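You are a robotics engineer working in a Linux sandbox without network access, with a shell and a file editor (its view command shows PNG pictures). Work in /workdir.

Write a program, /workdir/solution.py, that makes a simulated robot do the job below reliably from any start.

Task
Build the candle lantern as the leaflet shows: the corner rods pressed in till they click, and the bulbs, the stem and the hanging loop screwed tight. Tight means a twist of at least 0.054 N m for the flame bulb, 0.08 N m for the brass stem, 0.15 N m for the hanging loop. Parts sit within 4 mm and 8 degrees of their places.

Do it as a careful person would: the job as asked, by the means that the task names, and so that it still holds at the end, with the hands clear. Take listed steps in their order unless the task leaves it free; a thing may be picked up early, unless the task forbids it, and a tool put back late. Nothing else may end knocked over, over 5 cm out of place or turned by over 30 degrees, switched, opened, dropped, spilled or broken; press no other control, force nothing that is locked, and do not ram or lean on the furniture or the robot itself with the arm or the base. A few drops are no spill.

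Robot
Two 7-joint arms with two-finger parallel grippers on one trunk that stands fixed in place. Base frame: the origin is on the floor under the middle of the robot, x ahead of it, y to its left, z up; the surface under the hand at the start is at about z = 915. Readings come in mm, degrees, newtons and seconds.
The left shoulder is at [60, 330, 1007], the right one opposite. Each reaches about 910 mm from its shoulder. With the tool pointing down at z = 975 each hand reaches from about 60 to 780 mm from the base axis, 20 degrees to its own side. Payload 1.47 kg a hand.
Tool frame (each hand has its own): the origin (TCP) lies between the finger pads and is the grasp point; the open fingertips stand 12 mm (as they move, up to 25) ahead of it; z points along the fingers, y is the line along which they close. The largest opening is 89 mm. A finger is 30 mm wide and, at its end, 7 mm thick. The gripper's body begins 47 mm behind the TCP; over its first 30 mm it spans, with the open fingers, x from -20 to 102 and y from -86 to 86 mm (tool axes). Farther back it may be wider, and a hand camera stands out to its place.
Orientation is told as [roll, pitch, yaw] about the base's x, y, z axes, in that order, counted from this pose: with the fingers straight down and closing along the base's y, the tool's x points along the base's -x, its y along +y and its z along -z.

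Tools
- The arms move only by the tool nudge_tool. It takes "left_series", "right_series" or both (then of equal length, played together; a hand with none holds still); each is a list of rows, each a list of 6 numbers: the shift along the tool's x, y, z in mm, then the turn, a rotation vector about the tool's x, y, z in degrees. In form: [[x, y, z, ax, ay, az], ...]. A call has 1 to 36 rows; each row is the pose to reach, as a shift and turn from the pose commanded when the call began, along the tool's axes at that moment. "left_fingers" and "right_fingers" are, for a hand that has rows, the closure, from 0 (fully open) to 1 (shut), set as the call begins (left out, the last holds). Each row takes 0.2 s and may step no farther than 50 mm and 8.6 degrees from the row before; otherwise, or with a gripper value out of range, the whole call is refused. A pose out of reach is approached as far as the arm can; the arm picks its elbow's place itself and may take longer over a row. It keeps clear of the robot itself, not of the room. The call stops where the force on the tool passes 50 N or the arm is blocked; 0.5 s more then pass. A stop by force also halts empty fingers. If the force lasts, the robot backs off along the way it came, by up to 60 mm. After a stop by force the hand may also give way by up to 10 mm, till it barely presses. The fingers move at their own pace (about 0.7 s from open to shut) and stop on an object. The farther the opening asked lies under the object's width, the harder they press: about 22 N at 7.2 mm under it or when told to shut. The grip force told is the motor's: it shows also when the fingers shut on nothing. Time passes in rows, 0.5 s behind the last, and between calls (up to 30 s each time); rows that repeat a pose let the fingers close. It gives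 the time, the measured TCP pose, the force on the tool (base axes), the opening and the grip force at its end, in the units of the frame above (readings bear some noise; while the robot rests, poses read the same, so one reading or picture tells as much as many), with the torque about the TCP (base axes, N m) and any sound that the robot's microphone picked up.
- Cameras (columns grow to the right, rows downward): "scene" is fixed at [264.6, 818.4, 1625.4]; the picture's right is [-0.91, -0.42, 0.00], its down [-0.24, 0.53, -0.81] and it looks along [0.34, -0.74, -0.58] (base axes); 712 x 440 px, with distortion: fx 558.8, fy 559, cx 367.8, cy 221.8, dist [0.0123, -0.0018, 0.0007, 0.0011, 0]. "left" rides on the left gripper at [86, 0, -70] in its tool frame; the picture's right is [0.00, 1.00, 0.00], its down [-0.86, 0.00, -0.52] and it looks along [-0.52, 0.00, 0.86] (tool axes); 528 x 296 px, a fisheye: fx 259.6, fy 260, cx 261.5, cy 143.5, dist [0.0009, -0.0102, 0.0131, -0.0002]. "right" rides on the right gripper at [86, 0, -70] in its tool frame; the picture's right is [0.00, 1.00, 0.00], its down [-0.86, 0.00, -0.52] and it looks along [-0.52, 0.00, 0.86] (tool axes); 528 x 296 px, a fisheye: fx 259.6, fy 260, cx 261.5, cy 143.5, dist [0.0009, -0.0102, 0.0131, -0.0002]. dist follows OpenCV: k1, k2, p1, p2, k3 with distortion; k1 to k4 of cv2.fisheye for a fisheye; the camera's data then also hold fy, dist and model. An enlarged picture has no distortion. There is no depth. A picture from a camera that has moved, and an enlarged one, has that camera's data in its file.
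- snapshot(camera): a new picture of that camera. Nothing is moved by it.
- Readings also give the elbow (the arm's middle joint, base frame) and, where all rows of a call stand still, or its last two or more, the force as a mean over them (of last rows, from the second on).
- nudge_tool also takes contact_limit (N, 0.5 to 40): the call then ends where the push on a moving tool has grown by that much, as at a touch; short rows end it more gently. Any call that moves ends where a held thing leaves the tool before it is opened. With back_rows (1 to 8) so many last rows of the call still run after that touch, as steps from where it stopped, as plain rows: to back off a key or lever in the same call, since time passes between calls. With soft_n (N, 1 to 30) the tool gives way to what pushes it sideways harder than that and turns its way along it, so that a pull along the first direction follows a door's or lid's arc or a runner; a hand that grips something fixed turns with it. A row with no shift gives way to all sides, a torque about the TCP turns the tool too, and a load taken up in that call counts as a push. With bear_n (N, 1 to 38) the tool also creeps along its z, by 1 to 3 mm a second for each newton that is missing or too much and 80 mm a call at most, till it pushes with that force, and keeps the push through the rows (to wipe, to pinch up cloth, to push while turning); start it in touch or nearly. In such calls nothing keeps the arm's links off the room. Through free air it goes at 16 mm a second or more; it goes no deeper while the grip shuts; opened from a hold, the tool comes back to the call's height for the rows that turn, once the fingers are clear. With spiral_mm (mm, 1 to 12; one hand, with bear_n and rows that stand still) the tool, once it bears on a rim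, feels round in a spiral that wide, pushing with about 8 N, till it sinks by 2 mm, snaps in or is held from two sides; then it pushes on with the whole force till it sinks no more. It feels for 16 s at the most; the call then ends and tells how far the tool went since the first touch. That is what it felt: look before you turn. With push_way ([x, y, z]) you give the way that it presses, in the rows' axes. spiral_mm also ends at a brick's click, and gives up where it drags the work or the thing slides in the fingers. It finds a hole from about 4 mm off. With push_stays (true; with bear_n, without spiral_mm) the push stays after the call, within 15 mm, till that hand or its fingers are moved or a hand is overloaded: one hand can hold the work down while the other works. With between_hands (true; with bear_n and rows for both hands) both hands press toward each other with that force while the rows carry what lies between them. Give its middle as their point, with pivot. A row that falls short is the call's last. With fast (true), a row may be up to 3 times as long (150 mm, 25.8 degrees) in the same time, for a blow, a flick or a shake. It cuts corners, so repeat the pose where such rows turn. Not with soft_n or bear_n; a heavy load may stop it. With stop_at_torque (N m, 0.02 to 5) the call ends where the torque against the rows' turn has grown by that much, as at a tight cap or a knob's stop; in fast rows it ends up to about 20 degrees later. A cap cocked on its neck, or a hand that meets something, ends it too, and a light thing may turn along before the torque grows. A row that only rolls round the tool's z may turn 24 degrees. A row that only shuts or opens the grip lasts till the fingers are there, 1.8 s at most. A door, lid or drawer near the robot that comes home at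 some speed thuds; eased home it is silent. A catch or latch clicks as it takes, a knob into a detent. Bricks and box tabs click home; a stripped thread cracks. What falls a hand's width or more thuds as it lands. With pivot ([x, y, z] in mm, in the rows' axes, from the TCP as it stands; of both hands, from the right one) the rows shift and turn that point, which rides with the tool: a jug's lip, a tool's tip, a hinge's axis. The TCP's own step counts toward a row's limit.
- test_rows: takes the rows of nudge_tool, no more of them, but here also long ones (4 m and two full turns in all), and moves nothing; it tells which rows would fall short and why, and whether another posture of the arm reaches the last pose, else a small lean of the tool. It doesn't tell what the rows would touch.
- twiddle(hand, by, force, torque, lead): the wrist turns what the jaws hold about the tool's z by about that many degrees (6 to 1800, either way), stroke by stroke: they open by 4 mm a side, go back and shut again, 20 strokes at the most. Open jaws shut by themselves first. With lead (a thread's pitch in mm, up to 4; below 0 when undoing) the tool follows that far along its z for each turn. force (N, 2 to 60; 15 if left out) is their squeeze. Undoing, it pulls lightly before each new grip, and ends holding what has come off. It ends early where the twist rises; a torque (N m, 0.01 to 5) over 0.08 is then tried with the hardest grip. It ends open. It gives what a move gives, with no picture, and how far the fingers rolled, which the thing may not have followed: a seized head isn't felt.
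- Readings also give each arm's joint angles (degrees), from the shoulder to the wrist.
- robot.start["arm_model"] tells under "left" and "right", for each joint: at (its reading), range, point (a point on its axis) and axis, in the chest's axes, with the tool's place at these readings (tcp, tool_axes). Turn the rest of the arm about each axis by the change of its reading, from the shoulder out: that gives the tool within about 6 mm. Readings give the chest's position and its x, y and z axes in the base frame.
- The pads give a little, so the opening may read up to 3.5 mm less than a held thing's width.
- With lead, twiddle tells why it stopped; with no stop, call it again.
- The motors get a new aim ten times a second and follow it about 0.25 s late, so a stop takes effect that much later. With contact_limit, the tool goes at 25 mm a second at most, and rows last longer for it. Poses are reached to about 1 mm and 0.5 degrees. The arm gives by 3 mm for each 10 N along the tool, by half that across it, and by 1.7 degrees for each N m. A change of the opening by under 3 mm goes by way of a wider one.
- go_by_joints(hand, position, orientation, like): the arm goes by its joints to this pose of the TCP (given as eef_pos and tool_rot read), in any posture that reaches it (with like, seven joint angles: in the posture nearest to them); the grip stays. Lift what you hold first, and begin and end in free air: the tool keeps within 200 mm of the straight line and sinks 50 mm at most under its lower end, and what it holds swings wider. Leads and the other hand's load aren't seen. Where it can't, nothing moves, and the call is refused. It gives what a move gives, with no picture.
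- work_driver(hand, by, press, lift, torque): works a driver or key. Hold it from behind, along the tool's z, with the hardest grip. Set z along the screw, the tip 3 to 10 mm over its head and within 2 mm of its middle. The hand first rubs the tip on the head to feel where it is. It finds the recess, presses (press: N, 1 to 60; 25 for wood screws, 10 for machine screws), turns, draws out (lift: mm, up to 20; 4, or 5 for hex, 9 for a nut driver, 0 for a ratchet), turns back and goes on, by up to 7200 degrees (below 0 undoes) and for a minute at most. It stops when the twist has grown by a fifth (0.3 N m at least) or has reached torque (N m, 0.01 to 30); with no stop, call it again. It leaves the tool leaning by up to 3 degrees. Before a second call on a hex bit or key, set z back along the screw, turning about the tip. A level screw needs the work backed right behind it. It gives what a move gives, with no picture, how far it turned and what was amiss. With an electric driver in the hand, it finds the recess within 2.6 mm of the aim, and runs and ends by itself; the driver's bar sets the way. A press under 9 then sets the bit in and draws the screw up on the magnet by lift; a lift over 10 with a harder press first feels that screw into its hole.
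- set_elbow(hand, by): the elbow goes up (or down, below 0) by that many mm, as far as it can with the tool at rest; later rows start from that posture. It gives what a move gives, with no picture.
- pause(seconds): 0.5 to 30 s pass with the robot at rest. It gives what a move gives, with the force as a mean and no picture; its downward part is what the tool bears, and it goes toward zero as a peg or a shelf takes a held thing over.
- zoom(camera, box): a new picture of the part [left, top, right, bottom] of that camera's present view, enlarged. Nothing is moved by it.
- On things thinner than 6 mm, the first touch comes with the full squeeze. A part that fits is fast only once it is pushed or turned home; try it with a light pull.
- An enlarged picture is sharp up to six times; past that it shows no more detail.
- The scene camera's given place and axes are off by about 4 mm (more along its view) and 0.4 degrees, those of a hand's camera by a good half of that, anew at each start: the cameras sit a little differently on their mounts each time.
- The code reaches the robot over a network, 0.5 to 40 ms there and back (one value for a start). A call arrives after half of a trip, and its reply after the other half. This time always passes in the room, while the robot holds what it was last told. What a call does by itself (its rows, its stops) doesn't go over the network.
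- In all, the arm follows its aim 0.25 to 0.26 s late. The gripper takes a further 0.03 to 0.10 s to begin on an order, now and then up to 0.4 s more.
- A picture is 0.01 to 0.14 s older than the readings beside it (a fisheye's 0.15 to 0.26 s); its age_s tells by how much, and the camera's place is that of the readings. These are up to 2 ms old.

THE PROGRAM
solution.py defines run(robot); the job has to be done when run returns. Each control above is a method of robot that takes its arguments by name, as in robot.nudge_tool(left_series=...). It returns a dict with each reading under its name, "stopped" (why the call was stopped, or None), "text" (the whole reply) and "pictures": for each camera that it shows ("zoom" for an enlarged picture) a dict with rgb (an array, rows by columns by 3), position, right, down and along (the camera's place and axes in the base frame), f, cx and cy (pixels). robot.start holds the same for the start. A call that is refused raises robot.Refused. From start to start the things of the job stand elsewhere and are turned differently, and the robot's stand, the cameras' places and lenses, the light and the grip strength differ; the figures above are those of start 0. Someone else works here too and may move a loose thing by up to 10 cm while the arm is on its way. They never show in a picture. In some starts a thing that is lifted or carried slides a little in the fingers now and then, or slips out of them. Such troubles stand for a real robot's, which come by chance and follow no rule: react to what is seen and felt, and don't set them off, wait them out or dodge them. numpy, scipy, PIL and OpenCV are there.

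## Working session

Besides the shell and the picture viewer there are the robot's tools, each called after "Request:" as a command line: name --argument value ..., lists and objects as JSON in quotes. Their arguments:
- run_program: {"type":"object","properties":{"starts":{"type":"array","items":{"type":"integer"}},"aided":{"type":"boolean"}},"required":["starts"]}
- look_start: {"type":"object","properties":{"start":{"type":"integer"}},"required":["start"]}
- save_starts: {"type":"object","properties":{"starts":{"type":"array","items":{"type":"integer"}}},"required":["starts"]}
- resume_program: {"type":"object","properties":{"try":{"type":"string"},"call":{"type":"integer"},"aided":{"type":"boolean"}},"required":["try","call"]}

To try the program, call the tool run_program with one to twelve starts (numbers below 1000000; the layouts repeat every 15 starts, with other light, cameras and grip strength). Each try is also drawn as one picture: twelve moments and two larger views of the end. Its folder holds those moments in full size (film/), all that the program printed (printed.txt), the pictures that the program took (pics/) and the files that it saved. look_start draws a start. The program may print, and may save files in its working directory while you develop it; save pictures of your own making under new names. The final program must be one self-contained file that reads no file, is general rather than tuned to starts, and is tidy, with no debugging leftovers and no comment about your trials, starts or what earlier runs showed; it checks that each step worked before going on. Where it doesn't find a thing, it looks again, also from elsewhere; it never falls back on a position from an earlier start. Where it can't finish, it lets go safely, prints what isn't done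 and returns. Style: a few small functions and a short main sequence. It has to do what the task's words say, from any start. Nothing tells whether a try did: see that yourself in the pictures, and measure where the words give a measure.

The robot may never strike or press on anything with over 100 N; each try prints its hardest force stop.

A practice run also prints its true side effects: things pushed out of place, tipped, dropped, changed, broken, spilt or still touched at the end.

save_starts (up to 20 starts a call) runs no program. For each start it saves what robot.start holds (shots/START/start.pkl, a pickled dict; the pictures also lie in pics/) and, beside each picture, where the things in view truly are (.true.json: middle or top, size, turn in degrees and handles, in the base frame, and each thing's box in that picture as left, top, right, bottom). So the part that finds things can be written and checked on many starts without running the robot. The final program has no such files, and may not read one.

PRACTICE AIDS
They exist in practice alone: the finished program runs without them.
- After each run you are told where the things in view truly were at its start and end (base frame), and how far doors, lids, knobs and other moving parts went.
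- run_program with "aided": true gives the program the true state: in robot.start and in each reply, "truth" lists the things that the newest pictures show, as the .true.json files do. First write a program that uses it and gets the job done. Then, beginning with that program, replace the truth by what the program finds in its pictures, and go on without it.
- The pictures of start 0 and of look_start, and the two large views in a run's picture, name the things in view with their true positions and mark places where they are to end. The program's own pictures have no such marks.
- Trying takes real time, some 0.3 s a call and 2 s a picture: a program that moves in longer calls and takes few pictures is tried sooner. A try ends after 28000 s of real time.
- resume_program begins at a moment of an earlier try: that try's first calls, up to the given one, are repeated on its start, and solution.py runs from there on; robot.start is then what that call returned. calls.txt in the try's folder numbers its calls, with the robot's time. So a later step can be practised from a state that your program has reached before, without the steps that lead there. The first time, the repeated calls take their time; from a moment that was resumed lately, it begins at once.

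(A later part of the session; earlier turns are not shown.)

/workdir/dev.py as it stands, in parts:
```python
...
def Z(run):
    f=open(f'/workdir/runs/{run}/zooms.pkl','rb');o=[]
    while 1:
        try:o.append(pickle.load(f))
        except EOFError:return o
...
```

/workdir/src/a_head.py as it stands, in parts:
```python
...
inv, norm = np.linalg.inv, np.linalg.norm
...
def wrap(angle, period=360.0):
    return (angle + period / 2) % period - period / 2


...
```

```bash
cd /workdir && for s in 0 3 9; do echo == $s; grep -v elbow runs/019_start$s/log.txt | grep -v -e '->' | grep -i -e stem -e rosette -e loop -e TROUBLE -e CRASH -e site -e small -e 'base down' -e Error -e bear -e spiral -e twiddle| cut -c1-330; done; cat runs/019_start4/printed.txt | tail -30 | cut -c1-400
```

```text
== 0
89 170s small [[spacer 1.61 587 245 0] [sleeve 1.48 343 126 0] [bulb 1.47 413 -70 0] [bulb 1.45 489 -215 0] [sleeve 1.42 324 -124 0] [sleeve 1.39 532 -295 0] [loop 1.38 326 -216 0] [sleeve 1.35 754 -151 0] [bulb 1.28 470 47 0] [bulb 1.25 389 69 96] [rosette 0.69 848 -437 0]]
89 170s site <600.2,51.6,0.0 y8.9 l0.0> <535.0,125.0,0.0 y35.9 l0.0> 388.3 97.8
98 217s base down <534.9,124.7,1.1 y-53.9 l0.3> [-0.4 0.1 -11]
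201 357s plan stem 26.8 right 0 12
204 361s locate stem <614.2,-330.5,6.6 y1.7 l0.5> 0.82 [-0.69 1.71]
212 370s took stem right 12 o 14.1 g 20.8 [-31.8 0.35 143.6]
215 375s load stem [0.11 2.04 -0.8 0.52 1.29 0.07] 0.78
221 381s  bear [-1.04 0.33 3.78] [-1.2 0.5 8.9]
222 398s  spiral [-0.84 0.73 1.88] [0.2 -1.4 8.8]
225 400s check stem [1.31 -0.48 2.48 0.1 -0.16 0.02] 0.36
230 409s check stem [0.58 -0.37 -0.58 -0.26 -0.42 -0.02] 0.18
234 416s    ! twiddle fingers rolled: 0.0 | strokes: 0 | stopped: the jaws are shut, and hold nothing
236 417s check stem [-0.46 0.25 -0.36 -0.33 -0.1 0.16] 0.28
257 444s CRASH Traceback (most recent call last):
    hand,g=put(bench,ROSETTE,base,shift(z=226.5),18);t=let_go(hand,base,shift(z=226.5));check(hand,t)
ValueError: max() iterable argument is empty
== 3
90 170s small [[spacer 1.58 504 1 0] [bulb 1.57 501 -370 0] [rosette 1.56 520 -84 0] [loop 1.46 529 109 0] [bulb 1.45 369 -163 0] [bulb 1.41 513 -265 0] [bulb 1.36 335 -364 96] [sleeve 1.35 405 -69 0] [sleeve 1.34 521 -183 0] [sleeve 1.31 331 -244 0] [sleeve 1.06 831 231 90]]
90 170s site <653.3,-25.1,0.0 y-22.9 l0.0> <430.0,80.0,0.0 y-58.9 l0.0> 614.1 0
102 224s base down <430.5,80.5,3.9 y-58.9 l0.2> [0.1 0.2 -10.3]
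214 376s plan stem 31.9 right 330 0
217 380s locate stem <591.0,-404.8,8.3 y-13.5 l0.6> 0.77 [0.23 2.22]
223 388s took stem right 0 o 13.8 g 25.7 [0.21 -0.07 147.4]
226 393s load stem [-1.01 1.41 0.1 0.17 0.48 -0.03] 0.79
233 399s check stem [-0.64 1.2 -3.06 1.52 0.55 1.12] 0.76
239 408s check stem [1.58 0.69 -4.6 1.34 -1.73 0] 0.81
243 480s    ! twiddle fingers rolled: 1230.0 | strokes: 8
244 536s    ! twiddle fingers rolled: 389.0 | strokes: 7 | stopped: it turns too hard, or the strokes slip, at about 0.15 N m
245 543s    ! twiddle fingers rolled: 60.0 | strokes: 1
246 549s    ! twiddle fingers rolled: 60.0 | strokes: 1
248 550s check stem [-2.16 -2.26 -0.2 -0.63 0.36 -0.06] 0.77
268 577s plan rosette 30.4 left 315 0
270 581s locate rosette <517.1,-83.3,0.7 y-2.2 l0.0> 0.88 [-2.82 0.32]
275 585s took rosette left 0 o 36 g 26.7 [-0.37 0.61 25.4]
278 589s load rosette [0.06 0.96 -1.07 -0.01 0.35 0.01] 0.86
284 595s check rosette [1.44 0.16 2.11 0.14 -0.46 -0.24] 0.87
289 603s plan loop -1 None 0 0
289 603s CRASH Traceback (most recent call last):
    hand,g=put(bench,LOOP,base,shift(z=240),5)
AttributeError: 'NoneType' object has no attribute 'bench'
== 9
112 210s small [[rosette 1.5 360 -83 0] [bulb 1.47 498 -362 0] [sleeve 1.43 342 -399 0] [sleeve 1.42 432 -111 0] [bulb 1.41 563 -241 0] [bulb 1.4 498 119 0] [loop 1.37 393 82 0] [spacer 1.37 666 142 0] [sleeve 1.32 350 -246 0] [sleeve 1.32 550 -329 0] [bulb 1.26 743 33 0]]
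112 210s site <581.1,-23.8,0.0 y-12.2 l0.0> <475.0,-20.0,0.0 y-30.2 l0.0> 332.4 0
123 249s base down <475.0,-20.8,1.1 y-30.3 l0.1> [0.4 -1.1 -10.7]
228 389s plan stem 31.8 right 15 0
230 392s locate stem <649.3,-361.7,8.0 y-13.9 l0.7> 0.86 [0.13 1.97]
234 398s took stem right 0 o 13.8 g 22.8 [0.37 1.03 146.3]
237 402s load stem [0.34 2.18 0.56 0.1 0.44 0.02] 0.79
246 410s check stem [0.23 1.3 -5.49 1.56 -0.72 1.01] 0.84
250 412s check stem [0.79 1.67 -5.46 2.13 -0.79 -0.76] 0.8
257 478s    ! twiddle fingers rolled: 1050.0 | strokes: 7
258 523s    ! twiddle fingers rolled: 389.0 | strokes: 5 | stopped: it turns too hard, or the strokes slip, at about 0.15 N m
259 530s    ! twiddle fingers rolled: 60.0 | strokes: 1
260 536s    ! twiddle fingers rolled: 60.0 | strokes: 1
262 537s check stem [-2.24 -1.57 -2.71 -1.23 0.49 0.02] 0.36
287 572s plan rosette 23.2 left 240 -28
290 577s locate rosette <356.1,-86.2,1.7 y-0.6 l0.0> 0.84 [-4.21 -2.76]
298 584s took rosette left -28 o 27.9 g 4.2 [13 1.68 31.8]
300 587s TROUBLE the fingers did not close on the rosette
300 587s plan rosette 23.5 left 240 -20
303 591s locate rosette <360.8,-87.5,2.4 y-4.2 l0.0> 0.83 [4.72 -1.34]
306 594s took rosette left -20 o 26.4 g 2.5 [10.2 0.44 31.6]
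308 596s TROUBLE the fingers did not close on the rosette
308 596s plan rosette 23.2 left 255 -28
311 601s locate rosette <360.7,-88.7,3.0 y-4.9 l0.0> 0.74 [-0.11 -1.17]
317 606s took rosette left -28 o 27.2 g 2.9 [12.4 1.15 29.9]
319 609s TROUBLE the fingers did not close on the rosette
319 609s plan rosette 23.5 left 255 -20
322 613s locate rosette <362.4,-86.5,3.3 y-5.6 l0.0> 0.75 [1.71 2.17]
328 618s took rosette left -20 o 24.4 g 2.3 [10.3 -0.01 31]
330 621s TROUBLE the fingers did not close on the rosette
330 621s CRASH Traceback (most recent call last):
    hand,g=put(bench,ROSETTE,base,shift(z=226.5),18);t=let_go(hand,base,shift(z=226.5));check(hand,t)
TypeError: cannot unpack non-iterable NoneType object
```

```bash
cd /workdir && ls runs/019_start4 | head -20; ls runs/019_start4/film | head -20; cat runs/019_start4/calls.txt | tail -5 | cut -c1-200; grep -n "twiddle" runs/019_start3/trace.txt | cut -c1-520; cat runs/019_start3/log.txt | sed -n '/stem 31.9/,/plan top/p' | cut -c1-200
```

```text
calls.txt
film
film.png
log.txt
o074_locate.jpg
o084_load.jpg
o085_host.jpg
o092_locate.jpg
o102_load.jpg
o103_host.jpg
o111_locate.jpg
o123_load.jpg
o124_host.jpg
o137_locate.jpg
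o148_load.jpg
o149_host.jpg
o156_locate.jpg
o166_load.jpg
o167_host.jpg
o175_locate.jpg
00_0s.png
01_25s.png
02_49s.png
03_95s.png
04_117s.png
05_175s.png
06_210s.png
07_267s.png
08_316s.png
09_414s.png
10_547s.png
11_633s.png
333 627.9 s nudge_tool
334 628.7 s set_elbow
335 628.7 s zoom
336 633.4 s nudge_tool
337 633.4 s zoom
243:243 480.5 twiddle left rows=0 {'hand': 'left', 'by': 1440, 'force': 20, 'torque': 0.16, 'lead': 1.5} p=[431.5, 80.9, 1125.6] r=[-0.4, -0.8, -4.3] F=[0.0, 0.5, 0.4] M=[0.03, -0.01, 0.0] o=22.1 g=0.1 J=[22.3, -5.9, 10.7, 97.5, 1.0, 87.4, -151.4] fingers rolled: 1230.0 | strokes: 8
244:244 536.1 twiddle left rows=0 {'hand': 'left', 'by': 1440, 'force': 20, 'torque': 0.16, 'lead': 1.5} p=[431.3, 81.0, 1124.6] r=[-0.1, 1.0, 127.3] F=[0.4, -0.2, 0.1] M=[0.0, -0.03, 0.0] o=22.1 g=0.0 J=[16.7, -6.2, 15.8, 97.8, 1.9, 87.2, -20.4] fingers rolled: 389.0 | strokes: 7 | stopped: it turns too hard, or the strokes slip, at about 0.15 N m
245:245 543.3 twiddle left rows=0 {'hand': 'left', 'by': 60, 'force': 20, 'torque': 0.25, 'lead': 1.5} p=[431.6, 81.8, 1124.6] r=[-0.7, 0.5, 67.4] F=[0.0, -0.3, -0.3] M=[-0.02, 0.02, 0.0] o=22.1 g=0.1 J=[19.4, -6.0, 13.1, 97.7, 1.7, 87.4, -80.2] fingers rolled: 60.0 | strokes: 1
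246:246 549.3 twiddle left rows=0 {'hand': 'left', 'by': 60, 'force': 20, 'torque': 0.35, 'lead': 1.5} p=[431.9, 81.5, 1124.5] r=[-0.9, -0.7, 7.5] F=[-0.1, 0.1, 0.4] M=[-0.02, 0.01, 0.0] o=22.1 g=0.1 J=[22.2, -6.2, 10.6, 98.0, 1.4, 86.9, -139.8] fingers rolled: 60.0 | strokes: 1
214 376s plan stem 31.9 right 330 0
215 380s   elbow right [3.9 17.5 -16.8 62.9 5.3 100.3 18.7] [198 -337.3 1271] <589.7,-406.5,246.7 y-30.0 l179.8>
216 380s    ! set_elbow right hand out of reach, approached as far as the arm can: row 1
216 380s      -> right [3.9 17.5 -16.8 62.9 5.2 100.3 18.7] [198 -337.3 1271] <589.6,-406.1,246.5 y-29.9 l179.8>
217 380s locate stem <591.0,-404.8,8.3 y-13.5 l0.6> 0.77 [0.23 2.22]
223 388s took stem right 0 o 13.8 g 25.7 [0.21 -0.07 147.4]
226 393s load stem [-1.01 1.41 0.1 0.17 0.48 -0.03] 0.79
227 393s host base <432.8,80.2,1.1 y-58.8 l0.4> 0.69 [-0.24 -0.55 0.58 0.13 -0.12 0.05]
229 395s entry [0.39 -0.01 8.15]
230 397s  down [-0.61 -0.91 -3.25] [-4.9 -4.6 0]
230 397s inserted True <0.6,-2.4,62.8 y119.7 l0.6>
233 399s check stem [-0.64 1.2 -3.06 1.52 0.55 1.12] 0.76
234 403s   elbow right [7.4 -30.8 -21.9 93.2 -11.8 115 13.4] [-46.5 -362.2 1286.2] <290.2,-480.3,336.7 y-30.1 l179.6>
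235 404s    ! set_elbow right hand out of reach, approached as far as the arm can: row 1
235 404s      -> right [-7.4 -28.4 -14.4 93.5 -7.2 113.8 7] [-36.7 -329.3 1286.2] <290.5,-479.9,336.6 y-30.0 l179.7>
236 407s   elbow left [15.2 -0.3 18.3 79.6 0.4 100.6 -0.2] [103.5 300.5 1298.2] <433.7,80.1,278.4 y-33.7 l179.7>
237 408s    ! set_elbow left hand out of reach, approached as far as the arm can: row 1
237 408s      -> left [15.2 -0.4 18.2 79.7 0.5 100.5 -0.2] [103.2 303.4 1299.8] <433.7,80.6,278.3 y-33.7 l179.7>
238 408s host base <431.0,80.8,0.6 y-58.7 l0.2> 0.79 [-1.49 -1.18 -0.48 0.21 0.21 0.02]
239 408s check stem [1.58 0.69 -4.6 1.34 -1.73 0] 0.81
243 480s    ! twiddle fingers rolled: 1230.0 | strokes: 8
243 480s tw <431.5,80.9,210.6 y175.7 l179.1> [0 0.5 0.4]
244 536s    ! twiddle fingers rolled: 389.0 | strokes: 7 | stopped: it turns too hard, or the strokes slip, at about 0.15 N m
244 536s tw <431.3,81.0,209.6 y-52.7 l179.0> [0.4 -0.2 0.1]
244 536s torque 0.25
245 543s    ! twiddle fingers rolled: 60.0 | strokes: 1
245 543s tw <431.6,81.8,209.6 y-112.6 l179.1> [0 -0.3 -0.3]
245 543s torque 0.35
246 549s    ! twiddle fingers rolled: 60.0 | strokes: 1
246 549s tw <431.9,81.5,209.5 y-172.5 l178.9> [-0.1 0.1 0.4]
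248 550s check stem [-2.16 -2.26 -0.2 -0.63 0.36 -0.06] 0.77
249 553s   elbow left [48.1 24.4 17.1 45.8 -29.8 124 -52.5] [160.5 193.7 1254.3] <398.0,-19.9,290.2 y-102.3 l156.1>
250 554s    ! set_elbow left hand out of reach, approached as far as the arm can: row 1
250 554s      -> left [48.1 24.5 17.1 45.6 -29.8 124.1 -52.5] [161.4 191.4 1253.9] <398.0,-20.0,290.4 y-102.3 l156.2>
251 554s side
253 558s side
253 558s plan top frame 32.1 left 0 0
```

```bash
cd /workdir && for s in 0 2 3 4 5 9 11 12; do echo == $s; sed -n '/plan stem/,/tw </p' runs/019_start$s/log.txt | grep -v -e elbow -e '->' | cut -c1-150; done
```

```text
== 0
201 357s plan stem 26.8 right 0 12
204 361s locate stem <614.2,-330.5,6.6 y1.7 l0.5> 0.82 [-0.69 1.71]
212 370s took stem right 12 o 14.1 g 20.8 [-31.8 0.35 143.6]
215 375s load stem [0.11 2.04 -0.8 0.52 1.29 0.07] 0.78
216 375s host base <534.3,124.1,0.9 y36.1 l0.4> 0.73 [0.24 -0.01 0.8 0.1 -0.05 -0.51]
219 378s entry [0.26 0.33 6.98]
220 379s  down [-0.34 0.23 4.08] [0.1 0.4 1.8]
221 381s  bear [-1.04 0.33 3.78] [-1.2 0.5 8.9]
222 398s    ! nudge_tool the right tool went since the first touch: [0.1, 0.5, -1.9]
222 398s  spiral [-0.84 0.73 1.88] [0.2 -1.4 8.8]
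222 398s inserted True <0.6,0.5,67.9 y0.2 l0.4>
223 399s    ! nudge_tool heard: thud
225 400s check stem [1.31 -0.48 2.48 0.1 -0.16 0.02] 0.36
229 409s host base <534.7,127.0,0.1 y35.9 l0.3> 0.76 [2.04 2.05 -0.81 -0.1 -0.04 -0.21]
230 409s check stem [0.58 -0.37 -0.58 -0.26 -0.42 -0.02] 0.18
234 416s    ! twiddle fingers rolled: 0.0 | strokes: 0 | stopped: the jaws are shut, and hold nothing
234 416s tw <535.0,125.9,214.1 y-23.5 l180.0> [0.1 -0.5 -0.1]
== 2
203 349s plan stem 27.8 right 15 12
205 352s locate stem <601.5,-281.0,8.3 y-7.1 l0.3> 0.81 [-0.29 -0.34]
211 360s took stem right 12 o 14 g 22 [-31.3 -0.26 143.7]
215 366s load stem [0.4 -0.48 -0.71 0.17 0.47 -0.02] 0.82
216 366s host base <517.8,130.4,1.4 y36.2 l0.1> 0.74 [0.27 -0.11 -0.01 0.17 -0.25 -0.14]
220 370s entry [-0.26 0.22 6.89]
221 371s  down [-0.86 -0.08 5.39] [-0.1 0.1 0.2]
222 372s  bear [-0.06 -0.08 -2.41] [1.1 -2.9 9.5]
222 372s inserted True <-0.4,-0.5,63.6 y0.3 l0.2>
225 375s check stem [1.42 0.46 -3.49 0.46 -1.04 0.3] 0.85
230 384s host base <519.3,132.6,-0.6 y36.9 l0.2> 0.8 [2.5 0.9 -2.01 0.11 -0.2 0.67]
231 384s check stem [0.38 -1.21 -5.23 -1.11 -0.65 0.73] 0.76
237 449s    ! twiddle fingers rolled: 1050.0 | strokes: 7
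237 449s tw <519.5,130.7,208.8 y-174.2 l179.7> [-0.2 0.8 0.3]
== 3
214 376s plan stem 31.9 right 330 0
217 380s locate stem <591.0,-404.8,8.3 y-13.5 l0.6> 0.77 [0.23 2.22]
223 388s took stem right 0 o 13.8 g 25.7 [0.21 -0.07 147.4]
226 393s load stem [-1.01 1.41 0.1 0.17 0.48 -0.03] 0.79
227 393s host base <432.8,80.2,1.1 y-58.8 l0.4> 0.69 [-0.24 -0.55 0.58 0.13 -0.12 0.05]
229 395s entry [0.39 -0.01 8.15]
230 397s  down [-0.61 -0.91 -3.25] [-4.9 -4.6 0]
230 397s inserted True <0.6,-2.4,62.8 y119.7 l0.6>
233 399s check stem [-0.64 1.2 -3.06 1.52 0.55 1.12] 0.76
238 408s host base <431.0,80.8,0.6 y-58.7 l0.2> 0.79 [-1.49 -1.18 -0.48 0.21 0.21 0.02]
239 408s check stem [1.58 0.69 -4.6 1.34 -1.73 0] 0.81
243 480s    ! twiddle fingers rolled: 1230.0 | strokes: 8
243 480s tw <431.5,80.9,210.6 y175.7 l179.1> [0 0.5 0.4]
== 4
191 312s plan stem 27.3 right 120 -12
194 316s locate stem <630.8,-254.7,7.6 y9.4 l0.9> 0.84 [2.41 -1.94]
200 324s took stem right -12 o 14.2 g 26.6 [32.5 -0.87 143.9]
203 333s load stem [-1.21 1.43 0.25 -0.05 1.15 0.03] 0.91
204 333s host base <520.3,114.5,-2.2 y-12.2 l0.2> 0.69 [-0.71 -0.61 -1.37 0.15 0.29 -0.04]
206 335s entry [0.01 0.11 7.07]
207 336s  down [0.81 1.01 0.17] [3 3.5 -0.9]
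207 336s inserted True <1.3,2.1,66.2 y150.5 l0.5>
210 339s check stem [-0.24 -2.57 0.15 -1.82 0.28 -0.52] 0.91
215 348s host base <522.5,115.1,-1.9 y-11.4 l0.3> 0.8 [2.1 1.01 0.31 0.2 0.06 0.86]
216 348s check stem [1.3 -0.31 -4.65 -0.25 -1.75 0.05] 0.83
224 414s    ! twiddle fingers rolled: 1060.0 | strokes: 7
224 414s tw <523.0,114.0,207.3 y174.4 l179.8> [1.1 -0.6 0]
== 5
174 310s plan stem 27.2 right 225 -12
177 317s locate stem <634.5,-231.7,7.4 y9.2 l0.8> 0.87 [1.58 4.85]
182 323s took stem right -12 o 13.9 g 21.4 [33.7 0.49 145.1]
186 329s load stem [-0.15 -1.55 0.03 -0.4 1.42 -0.04] 0.85
187 329s host base <529.6,116.8,-0.2 y-0.1 l0.1> 0.72 [-1.7 -0.68 2.05 -0.06 0.05 -0.24]
188 331s entry [0.5 -0.03 8]
189 332s  down [1.1 1.67 -2] [3.6 3.6 -1.5]
189 332s inserted True <1.0,1.5,64.0 y30.3 l0.1>
192 335s check stem [1.31 0.68 -0.2 -0.39 0.21 -0.11] 0.88
196 344s host base <527.9,116.8,-1.1 y0.2 l0.4> 0.79 [-1.68 0.01 -0.88 -0.29 0.17 0.25]
197 344s check stem [0.97 -0.55 -5.81 -0.69 -1.97 0.16] 0.82
203 410s    ! twiddle fingers rolled: 1060.0 | strokes: 7
203 410s tw <529.6,118.5,208.4 y175.1 l179.5> [0.4 0.4 -0.7]
== 9
228 389s plan stem 31.8 right 15 0
230 392s locate stem <649.3,-361.7,8.0 y-13.9 l0.7> 0.86 [0.13 1.97]
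234 398s took stem right 0 o 13.8 g 22.8 [0.37 1.03 146.3]
237 402s load stem [0.34 2.18 0.56 0.1 0.44 0.02] 0.79
238 402s host base <477.7,-20.6,0.3 y-30.6 l0.3> 0.74 [-0.71 -0.31 -0.48 0.09 -0.1 -0.06]
242 406s entry [-0.11 0.06 9.47]
243 408s  down [-0.81 -1.04 -2.53] [-2.6 1 -1.7]
243 408s inserted True <-0.2,-1.3,63.5 y44.9 l0.0>
246 410s check stem [0.23 1.3 -5.49 1.56 -0.72 1.01] 0.84
249 412s host base <477.0,-20.6,-0.7 y-30.6 l0.5> 0.79 [-0.66 -0.32 -1.09 -0.14 0.14 0.01]
250 412s check stem [0.79 1.67 -5.46 2.13 -0.79 -0.76] 0.8
257 478s    ! twiddle fingers rolled: 1050.0 | strokes: 7
257 478s tw <475.5,-20.3,208.1 y-114.5 l179.4> [0.8 0.2 0.4]
== 11
185 311s plan stem 28.8 right 15 6
187 314s locate stem <595.7,-205.1,8.3 y-8.2 l0.5> 0.86 [-2.66 1.05]
193 321s took stem right 6 o 13.9 g 24.3 [-16 0.78 147.4]
197 327s load stem [0.92 1.49 0.05 0.53 0.52 0.01] 0.8
198 327s host base <455.5,135.2,0.4 y-10.8 l0.1> 0.72 [-1.59 -0.94 -1.03 -0.06 0.17 -0.09]
203 331s entry [-0.11 0.36 7.64]
204 333s  down [1.09 -0.04 -0.86] [0.4 -2.9 -0.4]
204 333s inserted True <1.4,-0.3,65.1 y60.2 l0.2>
207 335s check stem [0.69 0.93 -2 1.39 -0.33 -0.58] 0.73
212 344s host base <454.0,133.4,-1.3 y-10.5 l0.1> 0.75 [-1.17 -2.01 -1.72 0.13 0.13 0.3]
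213 344s check stem [1.51 -0.29 -5.07 -0.36 -1.85 0.37] 0.83
219 410s    ! twiddle fingers rolled: 1050.0 | strokes: 7
219 410s tw <454.1,134.3,208.7 y-176.3 l179.6> [0.2 0.2 0.4]
== 12
183 310s plan stem 27.7 right 90 12
185 314s locate stem <622.3,-244.7,9.0 y4.4 l0.2> 0.85 [-1.01 1.39]
192 321s took stem right 12 o 13.9 g 25.8 [-31.1 0.09 143.8]
196 327s load stem [1.16 1.77 -0.2 0.4 0.36 0.09] 0.8
197 327s host base <516.0,94.5,1.8 y-12.4 l0.2> 0.74 [-0.36 -0.13 0.28 0.36 -0.21 0.15]
198 329s entry [-0.41 -0.64 8.32]
199 330s  down [-0.21 -1.04 -1.98] [-0.5 -0.9 0]
199 330s inserted True <-0.3,-0.6,64.0 y-29.9 l0.2>
202 332s check stem [0.52 -0.58 -5.45 0.88 -0.56 1.34] 0.77
207 341s host base <512.6,93.6,-1.2 y-12.0 l0.1> 0.78 [-3.13 -1.57 -2.93 -0.1 0.25 0.43]
208 341s check stem [1.69 -0.46 -5.21 -0.46 -1.78 -0.35] 0.81
215 417s    ! twiddle fingers rolled: 1240.0 | strokes: 8
215 417s tw <513.8,94.3,207.6 y172.4 l179.5> [-0.2 0 0.2]
```

```bash
cd /workdir && for s in 2 3 4 5 9 11 12; do echo == $s; sed -n '/plan stem/,$p' runs/019_start$s/log.txt | grep -e host -e twiddle -e 'loop turn' | cut -c1-150; done; grep -n "took base" -A12 runs/019_start3/log.txt | grep -v elbow | cut -c1-160 | head; grep -n "nudge_tool" runs/019_start3/trace.txt | sed -n '/^9[4-9]:/p;/^10[0-3]:/p' | cut -c1-250
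```

```text
== 2
216 366s host base <517.8,130.4,1.4 y36.2 l0.1> 0.74 [0.27 -0.11 -0.01 0.17 -0.25 -0.14]
230 384s host base <519.3,132.6,-0.6 y36.9 l0.2> 0.8 [2.5 0.9 -2.01 0.11 -0.2 0.67]
237 449s    ! twiddle fingers rolled: 1050.0 | strokes: 7
238 492s    ! twiddle fingers rolled: 415.0 | strokes: 5 | stopped: it turns too hard, or the strokes slip, at about 0.15 N m
256 513s host base <519.4,133.0,-1.9 y36.9 l0.2> 0.76 [0.31 0.33 -1.24 0.11 0.04 0.02]
272 533s host base <519.4,132.9,-2.2 y36.7 l0.2> 0.71 [-0.09 -0.13 -0.28 0.04 -0.04 -0.14]
294 565s host base <517.2,130.8,0.1 y36.2 l0.3> 0.69 [-3.02 -0.33 2.3 0.18 0.13 -0.54]
309 592s loop turn None [3.95 0.02 0.4 0.3 0.04 179.5] [6.3 0.6 1.9] [-0.01 -0.1 0.05]
313 602s loop turn None [3.14 -0.13 0.92 -0.4 -0.37 -179.9] [6.3 3.9 3.2] [0.18 -0.15 0.01]
317 612s loop turn None [2.47 -0.46 0.08 0.45 0.13 179.6] [6.4 2.3 4] [0.17 -0.18 0.04]
321 622s loop turn None [2.3 -0.4 0.77 0.11 0 179.7] [7.2 2.9 3.1] [0.16 -0.24 0.02]
325 632s loop turn None [2.27 0.01 0.71 -0.26 -0.08 -179.7] [7.4 2.2 3.1] [0.2 -0.21 0.02]
329 642s loop turn None [2.3 0.03 0.37 0.42 0.12 179.8] [9.3 0.9 4] [0.23 -0.23 0.02]
333 653s loop turn None [2.62 0.09 -0.52 0.77 -0.4 179.6] [7.5 2.1 2.5] [0.13 -0.24 0.08]
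== 3
227 393s host base <432.8,80.2,1.1 y-58.8 l0.4> 0.69 [-0.24 -0.55 0.58 0.13 -0.12 0.05]
238 408s host base <431.0,80.8,0.6 y-58.7 l0.2> 0.79 [-1.49 -1.18 -0.48 0.21 0.21 0.02]
243 480s    ! twiddle fingers rolled: 1230.0 | strokes: 8
244 536s    ! twiddle fingers rolled: 389.0 | strokes: 7 | stopped: it turns too hard, or the strokes slip, at about 0.15 N m
245 543s    ! twiddle fingers rolled: 60.0 | strokes: 1
246 549s    ! twiddle fingers rolled: 60.0 | strokes: 1
263 570s host base <430.9,80.8,0.2 y-58.8 l0.0> 0.71 [-0.03 -0.1 -0.36 0.19 -0.07 -0.08]
279 589s host base <431.5,80.7,0.5 y-58.7 l0.1> 0.73 [0.42 0.47 0.23 0.07 -0.02 0.07]
== 4
204 333s host base <520.3,114.5,-2.2 y-12.2 l0.2> 0.69 [-0.71 -0.61 -1.37 0.15 0.29 -0.04]
215 348s host base <522.5,115.1,-1.9 y-11.4 l0.3> 0.8 [2.1 1.01 0.31 0.2 0.06 0.86]
224 414s    ! twiddle fingers rolled: 1060.0 | strokes: 7
225 468s    ! twiddle fingers rolled: 440.0 | strokes: 6 | stopped: the twist at the wrist rose to the torque asked for
242 488s host base <522.6,114.8,-2.0 y-11.4 l0.3> 0.77 [0.09 -0.24 -0.08 -0.07 0.03 -0.02]
264 512s host base <522.6,114.9,-1.5 y-11.5 l0.3> 0.71 [0.06 0.04 0.5 0.2 -0.01 -0.11]
290 542s host base <523.1,114.7,-1.6 y-11.4 l0.3> 0.69 [0.49 -0.12 -0.09 -0.09 0 0.11]
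304 563s loop turn None [-0.78 -0.03 0.54 -0.11 0.04 -179.7] [-3.3 0.3 4.6] [0 0.08 0.05]
308 573s loop turn None [-0.38 0.3 0.92 -0.06 -0.1 -179.8] [-1.1 0 3.2] [-0.02 0 0]
312 582s loop turn None [-0.41 0.14 0.69 -0.08 -0.02 -179.9] [0.6 0 3.1] [-0.01 0 0.03]
316 591s loop turn None [-0.49 -0.13 0.84 -0.15 -0.02 -179.9] [0.8 -0.7 2.6] [0.03 -0.01 0.04]
320 600s loop turn None [0.45 -0.07 0.26 -0.13 0.1 -179.9] [0.6 0.6 3.1] [0.01 0.01 0.03]
324 610s loop turn None [-0.3 -0.16 0.13 0.06 0.19 -179.8] [0 1.9 3.7] [0.03 0.04 0.02]
328 619s loop turn None [0.27 -0.16 0.01 0.16 -0.02 -179.8] [0 0.3 1.8] [-0.03 0 0.04]
== 5
187 329s host base <529.6,116.8,-0.2 y-0.1 l0.1> 0.72 [-1.7 -0.68 2.05 -0.06 0.05 -0.24]
196 344s host base <527.9,116.8,-1.1 y0.2 l0.4> 0.79 [-1.68 0.01 -0.88 -0.29 0.17 0.25]
203 410s    ! twiddle fingers rolled: 1060.0 | strokes: 7
204 454s    ! twiddle fingers rolled: 415.0 | strokes: 5 | stopped: the twist at the wrist rose to the torque asked for
205 462s    ! twiddle fingers rolled: 60.0 | strokes: 1
206 476s    ! twiddle fingers rolled: 60.0 | strokes: 2
224 496s host base <527.8,116.8,-0.8 y0.2 l0.4> 0.75 [-0.11 0.02 0.26 -0.03 0.01 0.04]
240 516s host base <527.6,116.2,-1.1 y0.2 l0.3> 0.7 [-0.16 -0.61 -0.35 0.07 -0.08 0.03]
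261 546s host base <527.7,116.5,-0.4 y0.1 l0.4> 0.67 [0.09 0.29 0.76 -0.06 -0 -0.13]
273 564s loop turn None [0.52 -0.76 0.81 0.29 -0.03 179.9] [1.9 2.1 3.7] [0.08 0.09 0.04]
277 574s loop turn None [0.94 -0.48 1.48 0.26 -0.15 179.8] [3.6 2.2 4.6] [0.02 0.06 0.05]
281 584s loop turn None [0.54 -0.28 0.87 -0.25 0.11 -179.8] [2.1 3.1 3.5] [0.02 0.08 0.01]
285 593s loop turn None [0.44 -0.33 0.67 -0.07 -0.05 179.8] [0.7 3.5 2.9] [-0.02 0.03 0]
289 603s loop turn None [0.45 -0.7 0.03 0.14 -0.13 179.9] [0.8 3.5 2.6] [-0.01 0.06 0.01]
293 613s loop turn None [0.01 -0.32 0.39 -0.14 0.13 -179.9] [0.3 2.6 2.6] [0.01 0.07 0.02]
297 623s loop turn None [0.62 -0.18 0.2 -0.11 0.1 -179.9] [-0.4 3.1 3] [0 0.05 0.02]
== 9
238 402s host base <477.7,-20.6,0.3 y-30.6 l0.3> 0.74 [-0.71 -0.31 -0.48 0.09 -0.1 -0.06]
249 412s host base <477.0,-20.6,-0.7 y-30.6 l0.5> 0.79 [-0.66 -0.32 -1.09 -0.14 0.14 0.01]
257 478s    ! twiddle fingers rolled: 1050.0 | strokes: 7
258 523s    ! twiddle fingers rolled: 389.0 | strokes: 5 | stopped: it turns too hard, or the strokes slip, at about 0.15 N m
259 530s    ! twiddle fingers rolled: 60.0 | strokes: 1
260 536s    ! twiddle fingers rolled: 60.0 | strokes: 1
282 564s host base <474.0,-20.8,-1.0 y-30.1 l0.4> 0.69 [-2.43 -1.67 -0.31 0.32 0.02 0.51]
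== 11
198 327s host base <455.5,135.2,0.4 y-10.8 l0.1> 0.72 [-1.59 -0.94 -1.03 -0.06 0.17 -0.09]
212 344s host base <454.0,133.4,-1.3 y-10.5 l0.1> 0.75 [-1.17 -2.01 -1.72 0.13 0.13 0.3]
219 410s    ! twiddle fingers rolled: 1050.0 | strokes: 7
220 453s    ! twiddle fingers rolled: 401.0 | strokes: 5 | stopped: the twist at the wrist rose to the torque asked for
221 461s    ! twiddle fingers rolled: 60.0 | strokes: 1
222 467s    ! twiddle fingers rolled: 60.0 | strokes: 1
241 489s host base <453.9,133.6,-1.6 y-10.4 l0.2> 0.71 [-0.09 0.13 -0.33 -0.01 0.01 0.01]
259 510s host base <454.3,133.5,-0.4 y-10.4 l0.2> 0.67 [0.34 0.04 1.17 0.02 0.08 0.06]
282 544s host base <455.2,137.2,0.1 y-10.9 l0.3> 0.76 [0.28 3.83 0.58 0.06 -0.01 -0.56]
297 571s loop turn None [-1.12 0.71 0.77 -0.11 0.07 179.9] [-0.9 -3.3 3] [0.01 0.01 0.02]
301 581s loop turn None [0.01 0.19 1.33 0.36 0.3 179.9] [1.1 -3.1 3.2] [0 0.06 0.04]
305 591s loop turn None [-0.7 0.26 1.16 0.12 -0 -179.9] [-2.8 -3.4 3.7] [-0.05 0.06 0.02]
309 600s loop turn None [-0.56 0.09 0.57 0.28 -0.04 -179.9] [-1.7 -0.9 2.5] [-0.05 -0.01 -0.02]
313 610s loop turn None [-1.11 0.11 -0.37 0.14 -0.25 -180] [-2.8 -1 3.1] [0.01 0.03 0.01]
317 619s loop turn None [-0.79 0.15 0.02 0.14 0.02 -179.8] [-2.9 -0.3 1.6] [0.01 0.02 0.02]
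321 630s loop turn None [0.3 -0.1 0.18 -0.11 0.3 179.9] [-2.1 -0.7 2.8] [0.03 0.09 0.02]
== 12
197 327s host base <516.0,94.5,1.8 y-12.4 l0.2> 0.74 [-0.36 -0.13 0.28 0.36 -0.21 0.15]
207 341s host base <512.6,93.6,-1.2 y-12.0 l0.1> 0.78 [-3.13 -1.57 -2.93 -0.1 0.25 0.43]
215 417s    ! twiddle fingers rolled: 1240.0 | strokes: 8
216 449s    ! twiddle fingers rolled: 210.0 | strokes: 4 | stopped: the twist at the wrist rose to the torque asked for
233 470s host base <512.7,94.0,-2.3 y-12.0 l0.2> 0.74 [-0.05 0.32 -1.17 -0.1 0.1 0.01]
252 492s host base <513.0,93.5,-1.7 y-12.0 l0.1> 0.69 [0.42 -0.37 0.6 -0 -0.16 0.02]
275 523s host base <512.9,93.9,-1.4 y-11.8 l0.1> 0.71 [-0.16 0.38 0.31 0.01 0.07 0.11]
288 542s loop turn None [1.35 -0.62 0.68 -0.26 -0.16 -180] [5.6 -1.1 1.1] [-0.03 -0.19 0.02]
292 551s loop turn None [0.65 -0.2 1.21 0.13 -0.02 179.9] [2.7 0.6 4] [0.08 -0.08 0.03]
296 561s loop turn None [0.98 -0.37 1.16 0.26 0.24 179.9] [6 -0.6 3.2] [0.09 0.11 0.03]
300 571s loop turn None [1.34 -0.34 -0.18 -0.11 -0.06 -179.8] [5.9 -1.8 2.8] [0.02 0.01 0.03]
304 581s loop turn None [1.13 -0.26 0.39 0.32 0.05 179.8] [6 -0.6 3.7] [0.01 -0.13 0.01]
308 591s loop turn None [1.03 -0.36 -0.05 -0.05 0 -180] [4.9 -1 1.7] [0.05 0.09 0.02]
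312 601s loop turn None [0.17 -0.29 0.21 -0.16 0.16 -180] [2.5 0.2 2.3] [0.03 -0.2 0.01]
77:99 217s took base right 0 o 12 g 27.6 [-0.06 1.43 50.8]
78-102 224s base down <430.5,80.5,3.9 y-58.9 l0.2> [0.1 0.2 -10.3]
79-105 227s locate base <431.6,80.0,1.4 y-59.2 l0.0> 0.8 [1.56 0.02]
80-105 227s plan spacer 30.3 left 300 0
83-107 233s      -> right [5.5 -30.1 -20.7 92.1 -11.4 115.8 12.6] [-44.9 -359 1287.6] <287.8,-479.7,341.5 y-30.2 l179.9>
86-109 238s      -> left [26.2 15.3 12 94.2 -3.4 71 -25.2] [168.2 262.8 1274] <502.3,1.9,75.5 y-64.1 l179.9>
87-110 238s locate spacer <505.1,0.1,2.1 y-6.1 l0.0> 0.98 [1 -1.28]
88-115 243s took spacer left 0 o 28 g 23.4 [-1.11 0.61 30.9]
89-118 246s load spacer [0.71 1.36 -0.16 0.18 0.14 -0.02] 0.95
94:94 210.6 nudge_tool right rows=1 {'right_fingers': 0.6845945945945946} p=[655.4, -26.8, 1020.1] r=[1.5, 1.7, -112.7] F=[-0.6, 0.6, 0.4] M=[0.0, -0.01, 0.03] o=27.8 g=0.0 J=[25.1, 44.1, 4.4, 45.2, -3.1, 88.6, -39.1] 
95:95 211.4 nudge_tool right rows=1 {} p=[656.2, -26.3, 1013.0] r=[0.3, 0.1, -112.8] F=[-0.3, 0.1, 0.0] M=[0.03, -0.02, 0.0] o=27.8 g=0.0 J=[25.5, 48.8, 4.1, 37.6, -3.3, 93.4, -39.2] 
96:96 212.1 nudge_tool right rows=1 {} p=[655.3, -26.2, 1014.1] r=[0.3, 0.1, -112.7] F=[0.2, -0.8, 0.0] M=[0.02, 0.02, 0.01] o=27.8 g=0.1 J=[25.5, 48.3, 4.2, 38.3, -3.3, 93.1, -39.1] 
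97:97 212.8 nudge_tool right rows=1 {} p=[654.3, -27.1, 1013.2] r=[0.3, 0.1, -112.8] F=[-0.4, -0.2, 0.1] M=[0.02, 0.0, -0.01] o=27.8 g=0.0 J=[25.4, 47.6, 4.2, 39.7, -3.3, 92.5, -39.1] 
98:98 215.3 nudge_tool right rows=10 {'contact_limit': 5} p=[655.1, -27.0, 967.8] r=[-0.2, 0.2, -112.8] F=[-0.8, -0.4, 1.1] M=[0.01, 0.0, 0.01] o=27.8 g=0.0 J=[24.5, 44.3, 4.6, 53.0, -2.9, 82.8, -39.0] 
99:99 216.7 nudge_tool right rows=2 {'right_fingers': 0.9763779527559056} p=[654.0, -26.8, 968.0] r=[-0.2, 0.2, -112.7] F=[-3.5, 0.2, 0.3] M=[0.0, 0.02, 0.02] o=12.0 g=27.6 J=[24.6, 44.2, 4.6, 53.1, -2.9, 82.8, -39.1] 
100:100 218.7 nudge_tool right rows=4 {} p=[654.5, -25.7, 1012.3] r=[-0.3, 0.1, -112.8] F=[-0.2, 0.8, -12.8] M=[-0.06, 0.03, 0.02] o=12.0 g=27.4 J=[25.3, 48.9, 4.6, 37.4, -3.2, 93.8, -39.1] 
101:101 221.6 nudge_tool right rows=8 {} p=[429.7, 78.8, 995.8] r=[-0.2, -0.1, -148.7] F=[-0.7, -0.1, -12.1] M=[-0.03, 0.0, -0.01] o=12.0 g=27.4 J=[42.2, 14.9, 6.4, 93.5, -1.5, 71.7, 17.5] 
102:102 224.3 nudge_tool right rows=10 {'contact_limit': 12} p=[430.6, 80.4, 969.7] r=[-0.3, 0.0, -148.6] F=[0.1, 0.2, -10.3] M=[0.0, -0.02, 0.03] o=12.0 g=27.5 J=[42.1, 15.9, 6.5, 96.4, -1.7, 67.7, 17.7] stopped in row 10 (right hand): touch
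103:103 226.2 nudge_tool right rows=2 {'right_fingers': 0.662972972972973} p=[430.3, 78.8, 968.3] r=[-0.3, 0.4, -148.6] F=[0.3, -0.2, -0.7] M=[-0.02, 0.0, 0.0] o=29.7 g=0.1 J=[42.1, 15.4, 6.5, 97.5, -1.8, 66.7, 17.7] 
```

```bash
cd /workdir && sed -n '288,300p;303,308p' runs/019_start9/trace.txt | cut -c1-260 | sed 's/J=\[[^]]*\]//'; cat > t.py <<'E'
from dev import *
for r in ['019_start%d'%s for s in (2,3,4,5,9,11,12)]+['018_start%d'%s for s in (2,4,5,11,12,17,19,26)]:
    out=[]
    for z in Z(r):
        tr=z[5] or []
        b=[t for t in tr if 'base' in t['name']];c=[t for t in tr if 'cross' in t['name']]
        if b and c and norm(np.array(b[0]['centre'][:2])-c[0]['centre'][:2])<10:
            if not out: print(c[0]) if r=='019_start2' else None
            k=[k for k in c[0] if 'turn' in k or 'yaw' in k][0]
            v=round(float(wrap(c[0][k]-b[0][k],90)),1)
            if not out or abs(out[-1][1]-v)>.3: out.append((z[0],v))
    print(r,out)
E
python3 t.py
```

```text
288 576.3 nudge_tool left rows=17 {'left_fingers': 0.31955922865013775} p=[356.8, -85.2, 983.1] r=[0.2, -27.9, 59.5] F=[-0.3, 0.4, -0.1] M=[-0.03, 0.01, 0.01] o=60.3 g=0.2  
289 577.1 set_elbow left rows=0 {'hand': 'left', 'by': 200} p=[356.8, -85.5, 983.6] r=[0.1, -27.8, 59.5] F=[0.9, -0.2, 0.6] M=[0.02, 0.02, -0.02] o=60.3 g=0.0  left hand out of reach, approached as far as the arm c
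290 577.1 zoom left rows=0 {'camera': 'left', 'box': [183, 38, 332, 188]} p=[356.8, -85.5, 983.6] r=[0.1, -27.8, 59.5] F=[0.9, -0.2, 0.6] M=[0.02, 0.02, -0.02] o=60.3 g=0.0  
291 578.4 nudge_tool left rows=1 {'left_fingers': 0.41976744186046516} p=[355.2, -89.8, 956.8] r=[0.1, -28.2, 59.0] F=[-0.3, -0.7, -0.2] M=[0.0, 0.01, 0.02] o=51.4 g=0.2  
292 579.1 nudge_tool left rows=1 {} p=[356.0, -88.6, 956.8] r=[0.0, -28.2, 59.1] F=[0.8, 0.1, 0.3] M=[0.02, 0.01, -0.02] o=51.4 g=0.2  
293 579.9 nudge_tool left rows=1 {} p=[355.9, -88.6, 956.7] r=[0.1, -28.2, 59.5] F=[0.3, -0.2, -0.5] M=[-0.02, -0.04, 0.0] o=51.4 g=0.2  
294 580.6 nudge_tool left rows=1 {} p=[355.0, -87.4, 958.2] r=[0.0, -28.2, 59.6] F=[-0.1, 0.2, -0.1] M=[-0.04, -0.01, 0.03] o=51.4 g=0.1  
295 581.7 nudge_tool left rows=3 {'contact_limit': 5} p=[356.0, -88.7, 945.7] r=[0.1, -28.2, 59.6] F=[0.1, -0.2, 1.0] M=[0.02, 0.0, -0.01] o=51.4 g=0.0  
296 582.4 nudge_tool left rows=1 {} p=[355.9, -88.9, 946.8] r=[0.0, -28.2, 59.6] F=[-0.7, -0.7, 0.2] M=[0.0, -0.02, 0.0] o=51.4 g=0.1  
297 583.1 nudge_tool left rows=1 {} p=[355.9, -88.8, 946.6] r=[0.0, -28.2, 59.6] F=[0.0, 0.0, -0.3] M=[-0.01, 0.03, -0.04] o=51.4 g=0.1  
298 584.4 nudge_tool left rows=2 {'left_fingers': 0.717027027027027} p=[355.7, -89.8, 950.9] r=[-0.3, -27.7, 59.3] F=[-0.7, -0.9, 4.8] M=[-0.03, -0.04, 0.01] o=27.9 g=4.2  
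299 586.2 nudge_tool left rows=2 {'left_fingers': 0.41976744186046516} p=[355.4, -90.2, 950.8] r=[-0.4, -27.6, 59.3] F=[0.1, 0.9, 0.6] M=[-0.03, -0.01, -0.01] o=52.0 g=0.0  
300 586.9 nudge_tool left rows=1 {} p=[354.7, -85.8, 954.9] r=[0.2, -28.0, 59.0] F=[0.2, 1.1, -0.7] M=[-0.01, -0.02, 0.01] o=52.0 g=0.1  
303 591.0 zoom left rows=0 {'camera': 'left', 'box': [187, 52, 337, 202]} p=[356.6, -86.8, 979.9] r=[0.2, -20.1, 59.6] F=[0.3, -0.5, 0.3] M=[-0.02, -0.03, 0.01] o=60.1 g=0.1  
304 591.8 nudge_tool left rows=1 {'left_fingers': 0.41976744186046516} p=[360.9, -87.4, 958.2] r=[-0.1, -20.0, 59.0] F=[-0.6, -0.5, 0.1] M=[0.0, 0.0, 0.0] o=51.9 g=0.0  
305 592.9 nudge_tool left rows=3 {'contact_limit': 5} p=[360.2, -87.3, 947.4] r=[0.0, -20.0, 59.0] F=[-0.4, -0.4, 0.6] M=[0.06, 0.0, -0.02] o=51.9 g=0.1  
306 594.2 nudge_tool left rows=2 {'left_fingers': 0.717027027027027} p=[360.5, -88.6, 950.6] r=[-0.3, -19.8, 59.4] F=[0.8, -0.4, 5.2] M=[-0.06, 0.0, -0.01] o=26.4 g=2.5  
307 595.8 nudge_tool left rows=2 {'left_fingers': 0.41976744186046516} p=[360.4, -88.6, 950.7] r=[-0.3, -19.8, 59.4] F=[0.0, -0.4, -0.6] M=[0.02, -0.03, 0.02] o=51.6 g=0.1  
308 596.5 nudge_tool left rows=1 {} p=[359.8, -86.7, 954.8] r=[-0.3, -19.8, 59.4] F=[-0.1, 0.3, -0.8] M=[-0.04, -0.02, -0.02] o=51.6 g=0.1  
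{'name': 'candle arm cross', 'centre': [518.0, 132.0, 1037.0], 'size': [122.0, 122.0, 60.0], 'yaw': 37.0, 'tilt': 0, 'foot_top_z': [1007.0, 1068.0]}
019_start2 [(114, 1.0), (124, 0.0)]
019_start3 [(135, 0.0)]
019_start4 [(102, 0.0)]
019_start5 [(94, 0.0), (177, -1.0), (192, 0.0)]
019_start9 [(154, 0.0)]
019_start11 [(99, 0.0)]
019_start12 [(104, 0.0)]
018_start2 [(79, 1.0), (85, 0.0), (102, 2.0), (118, 1.0), (141, -1.0), (169, 0.0), (180, -5.0)]
018_start4 [(82, 0.0), (106, -1.0), (123, -2.0), (140, -1.0), (150, -2.0), (167, -1.0), (174, 0.0), (185, -5.0)]
018_start5 [(76, 0.0)]
018_start11 [(79, 0.0)]
018_start12 [(79, -1.0), (85, 0.0), (141, 1.0), (178, -5.0)]
018_start17 [(82, 1.0), (88, 0.0)]
018_start19 [(101, 0.0)]
018_start26 [(77, -1.0), (83, 0.0), (112, -1.0), (135, -3.0), (150, -2.0), (157, -1.0), (169, -5.0)]
```

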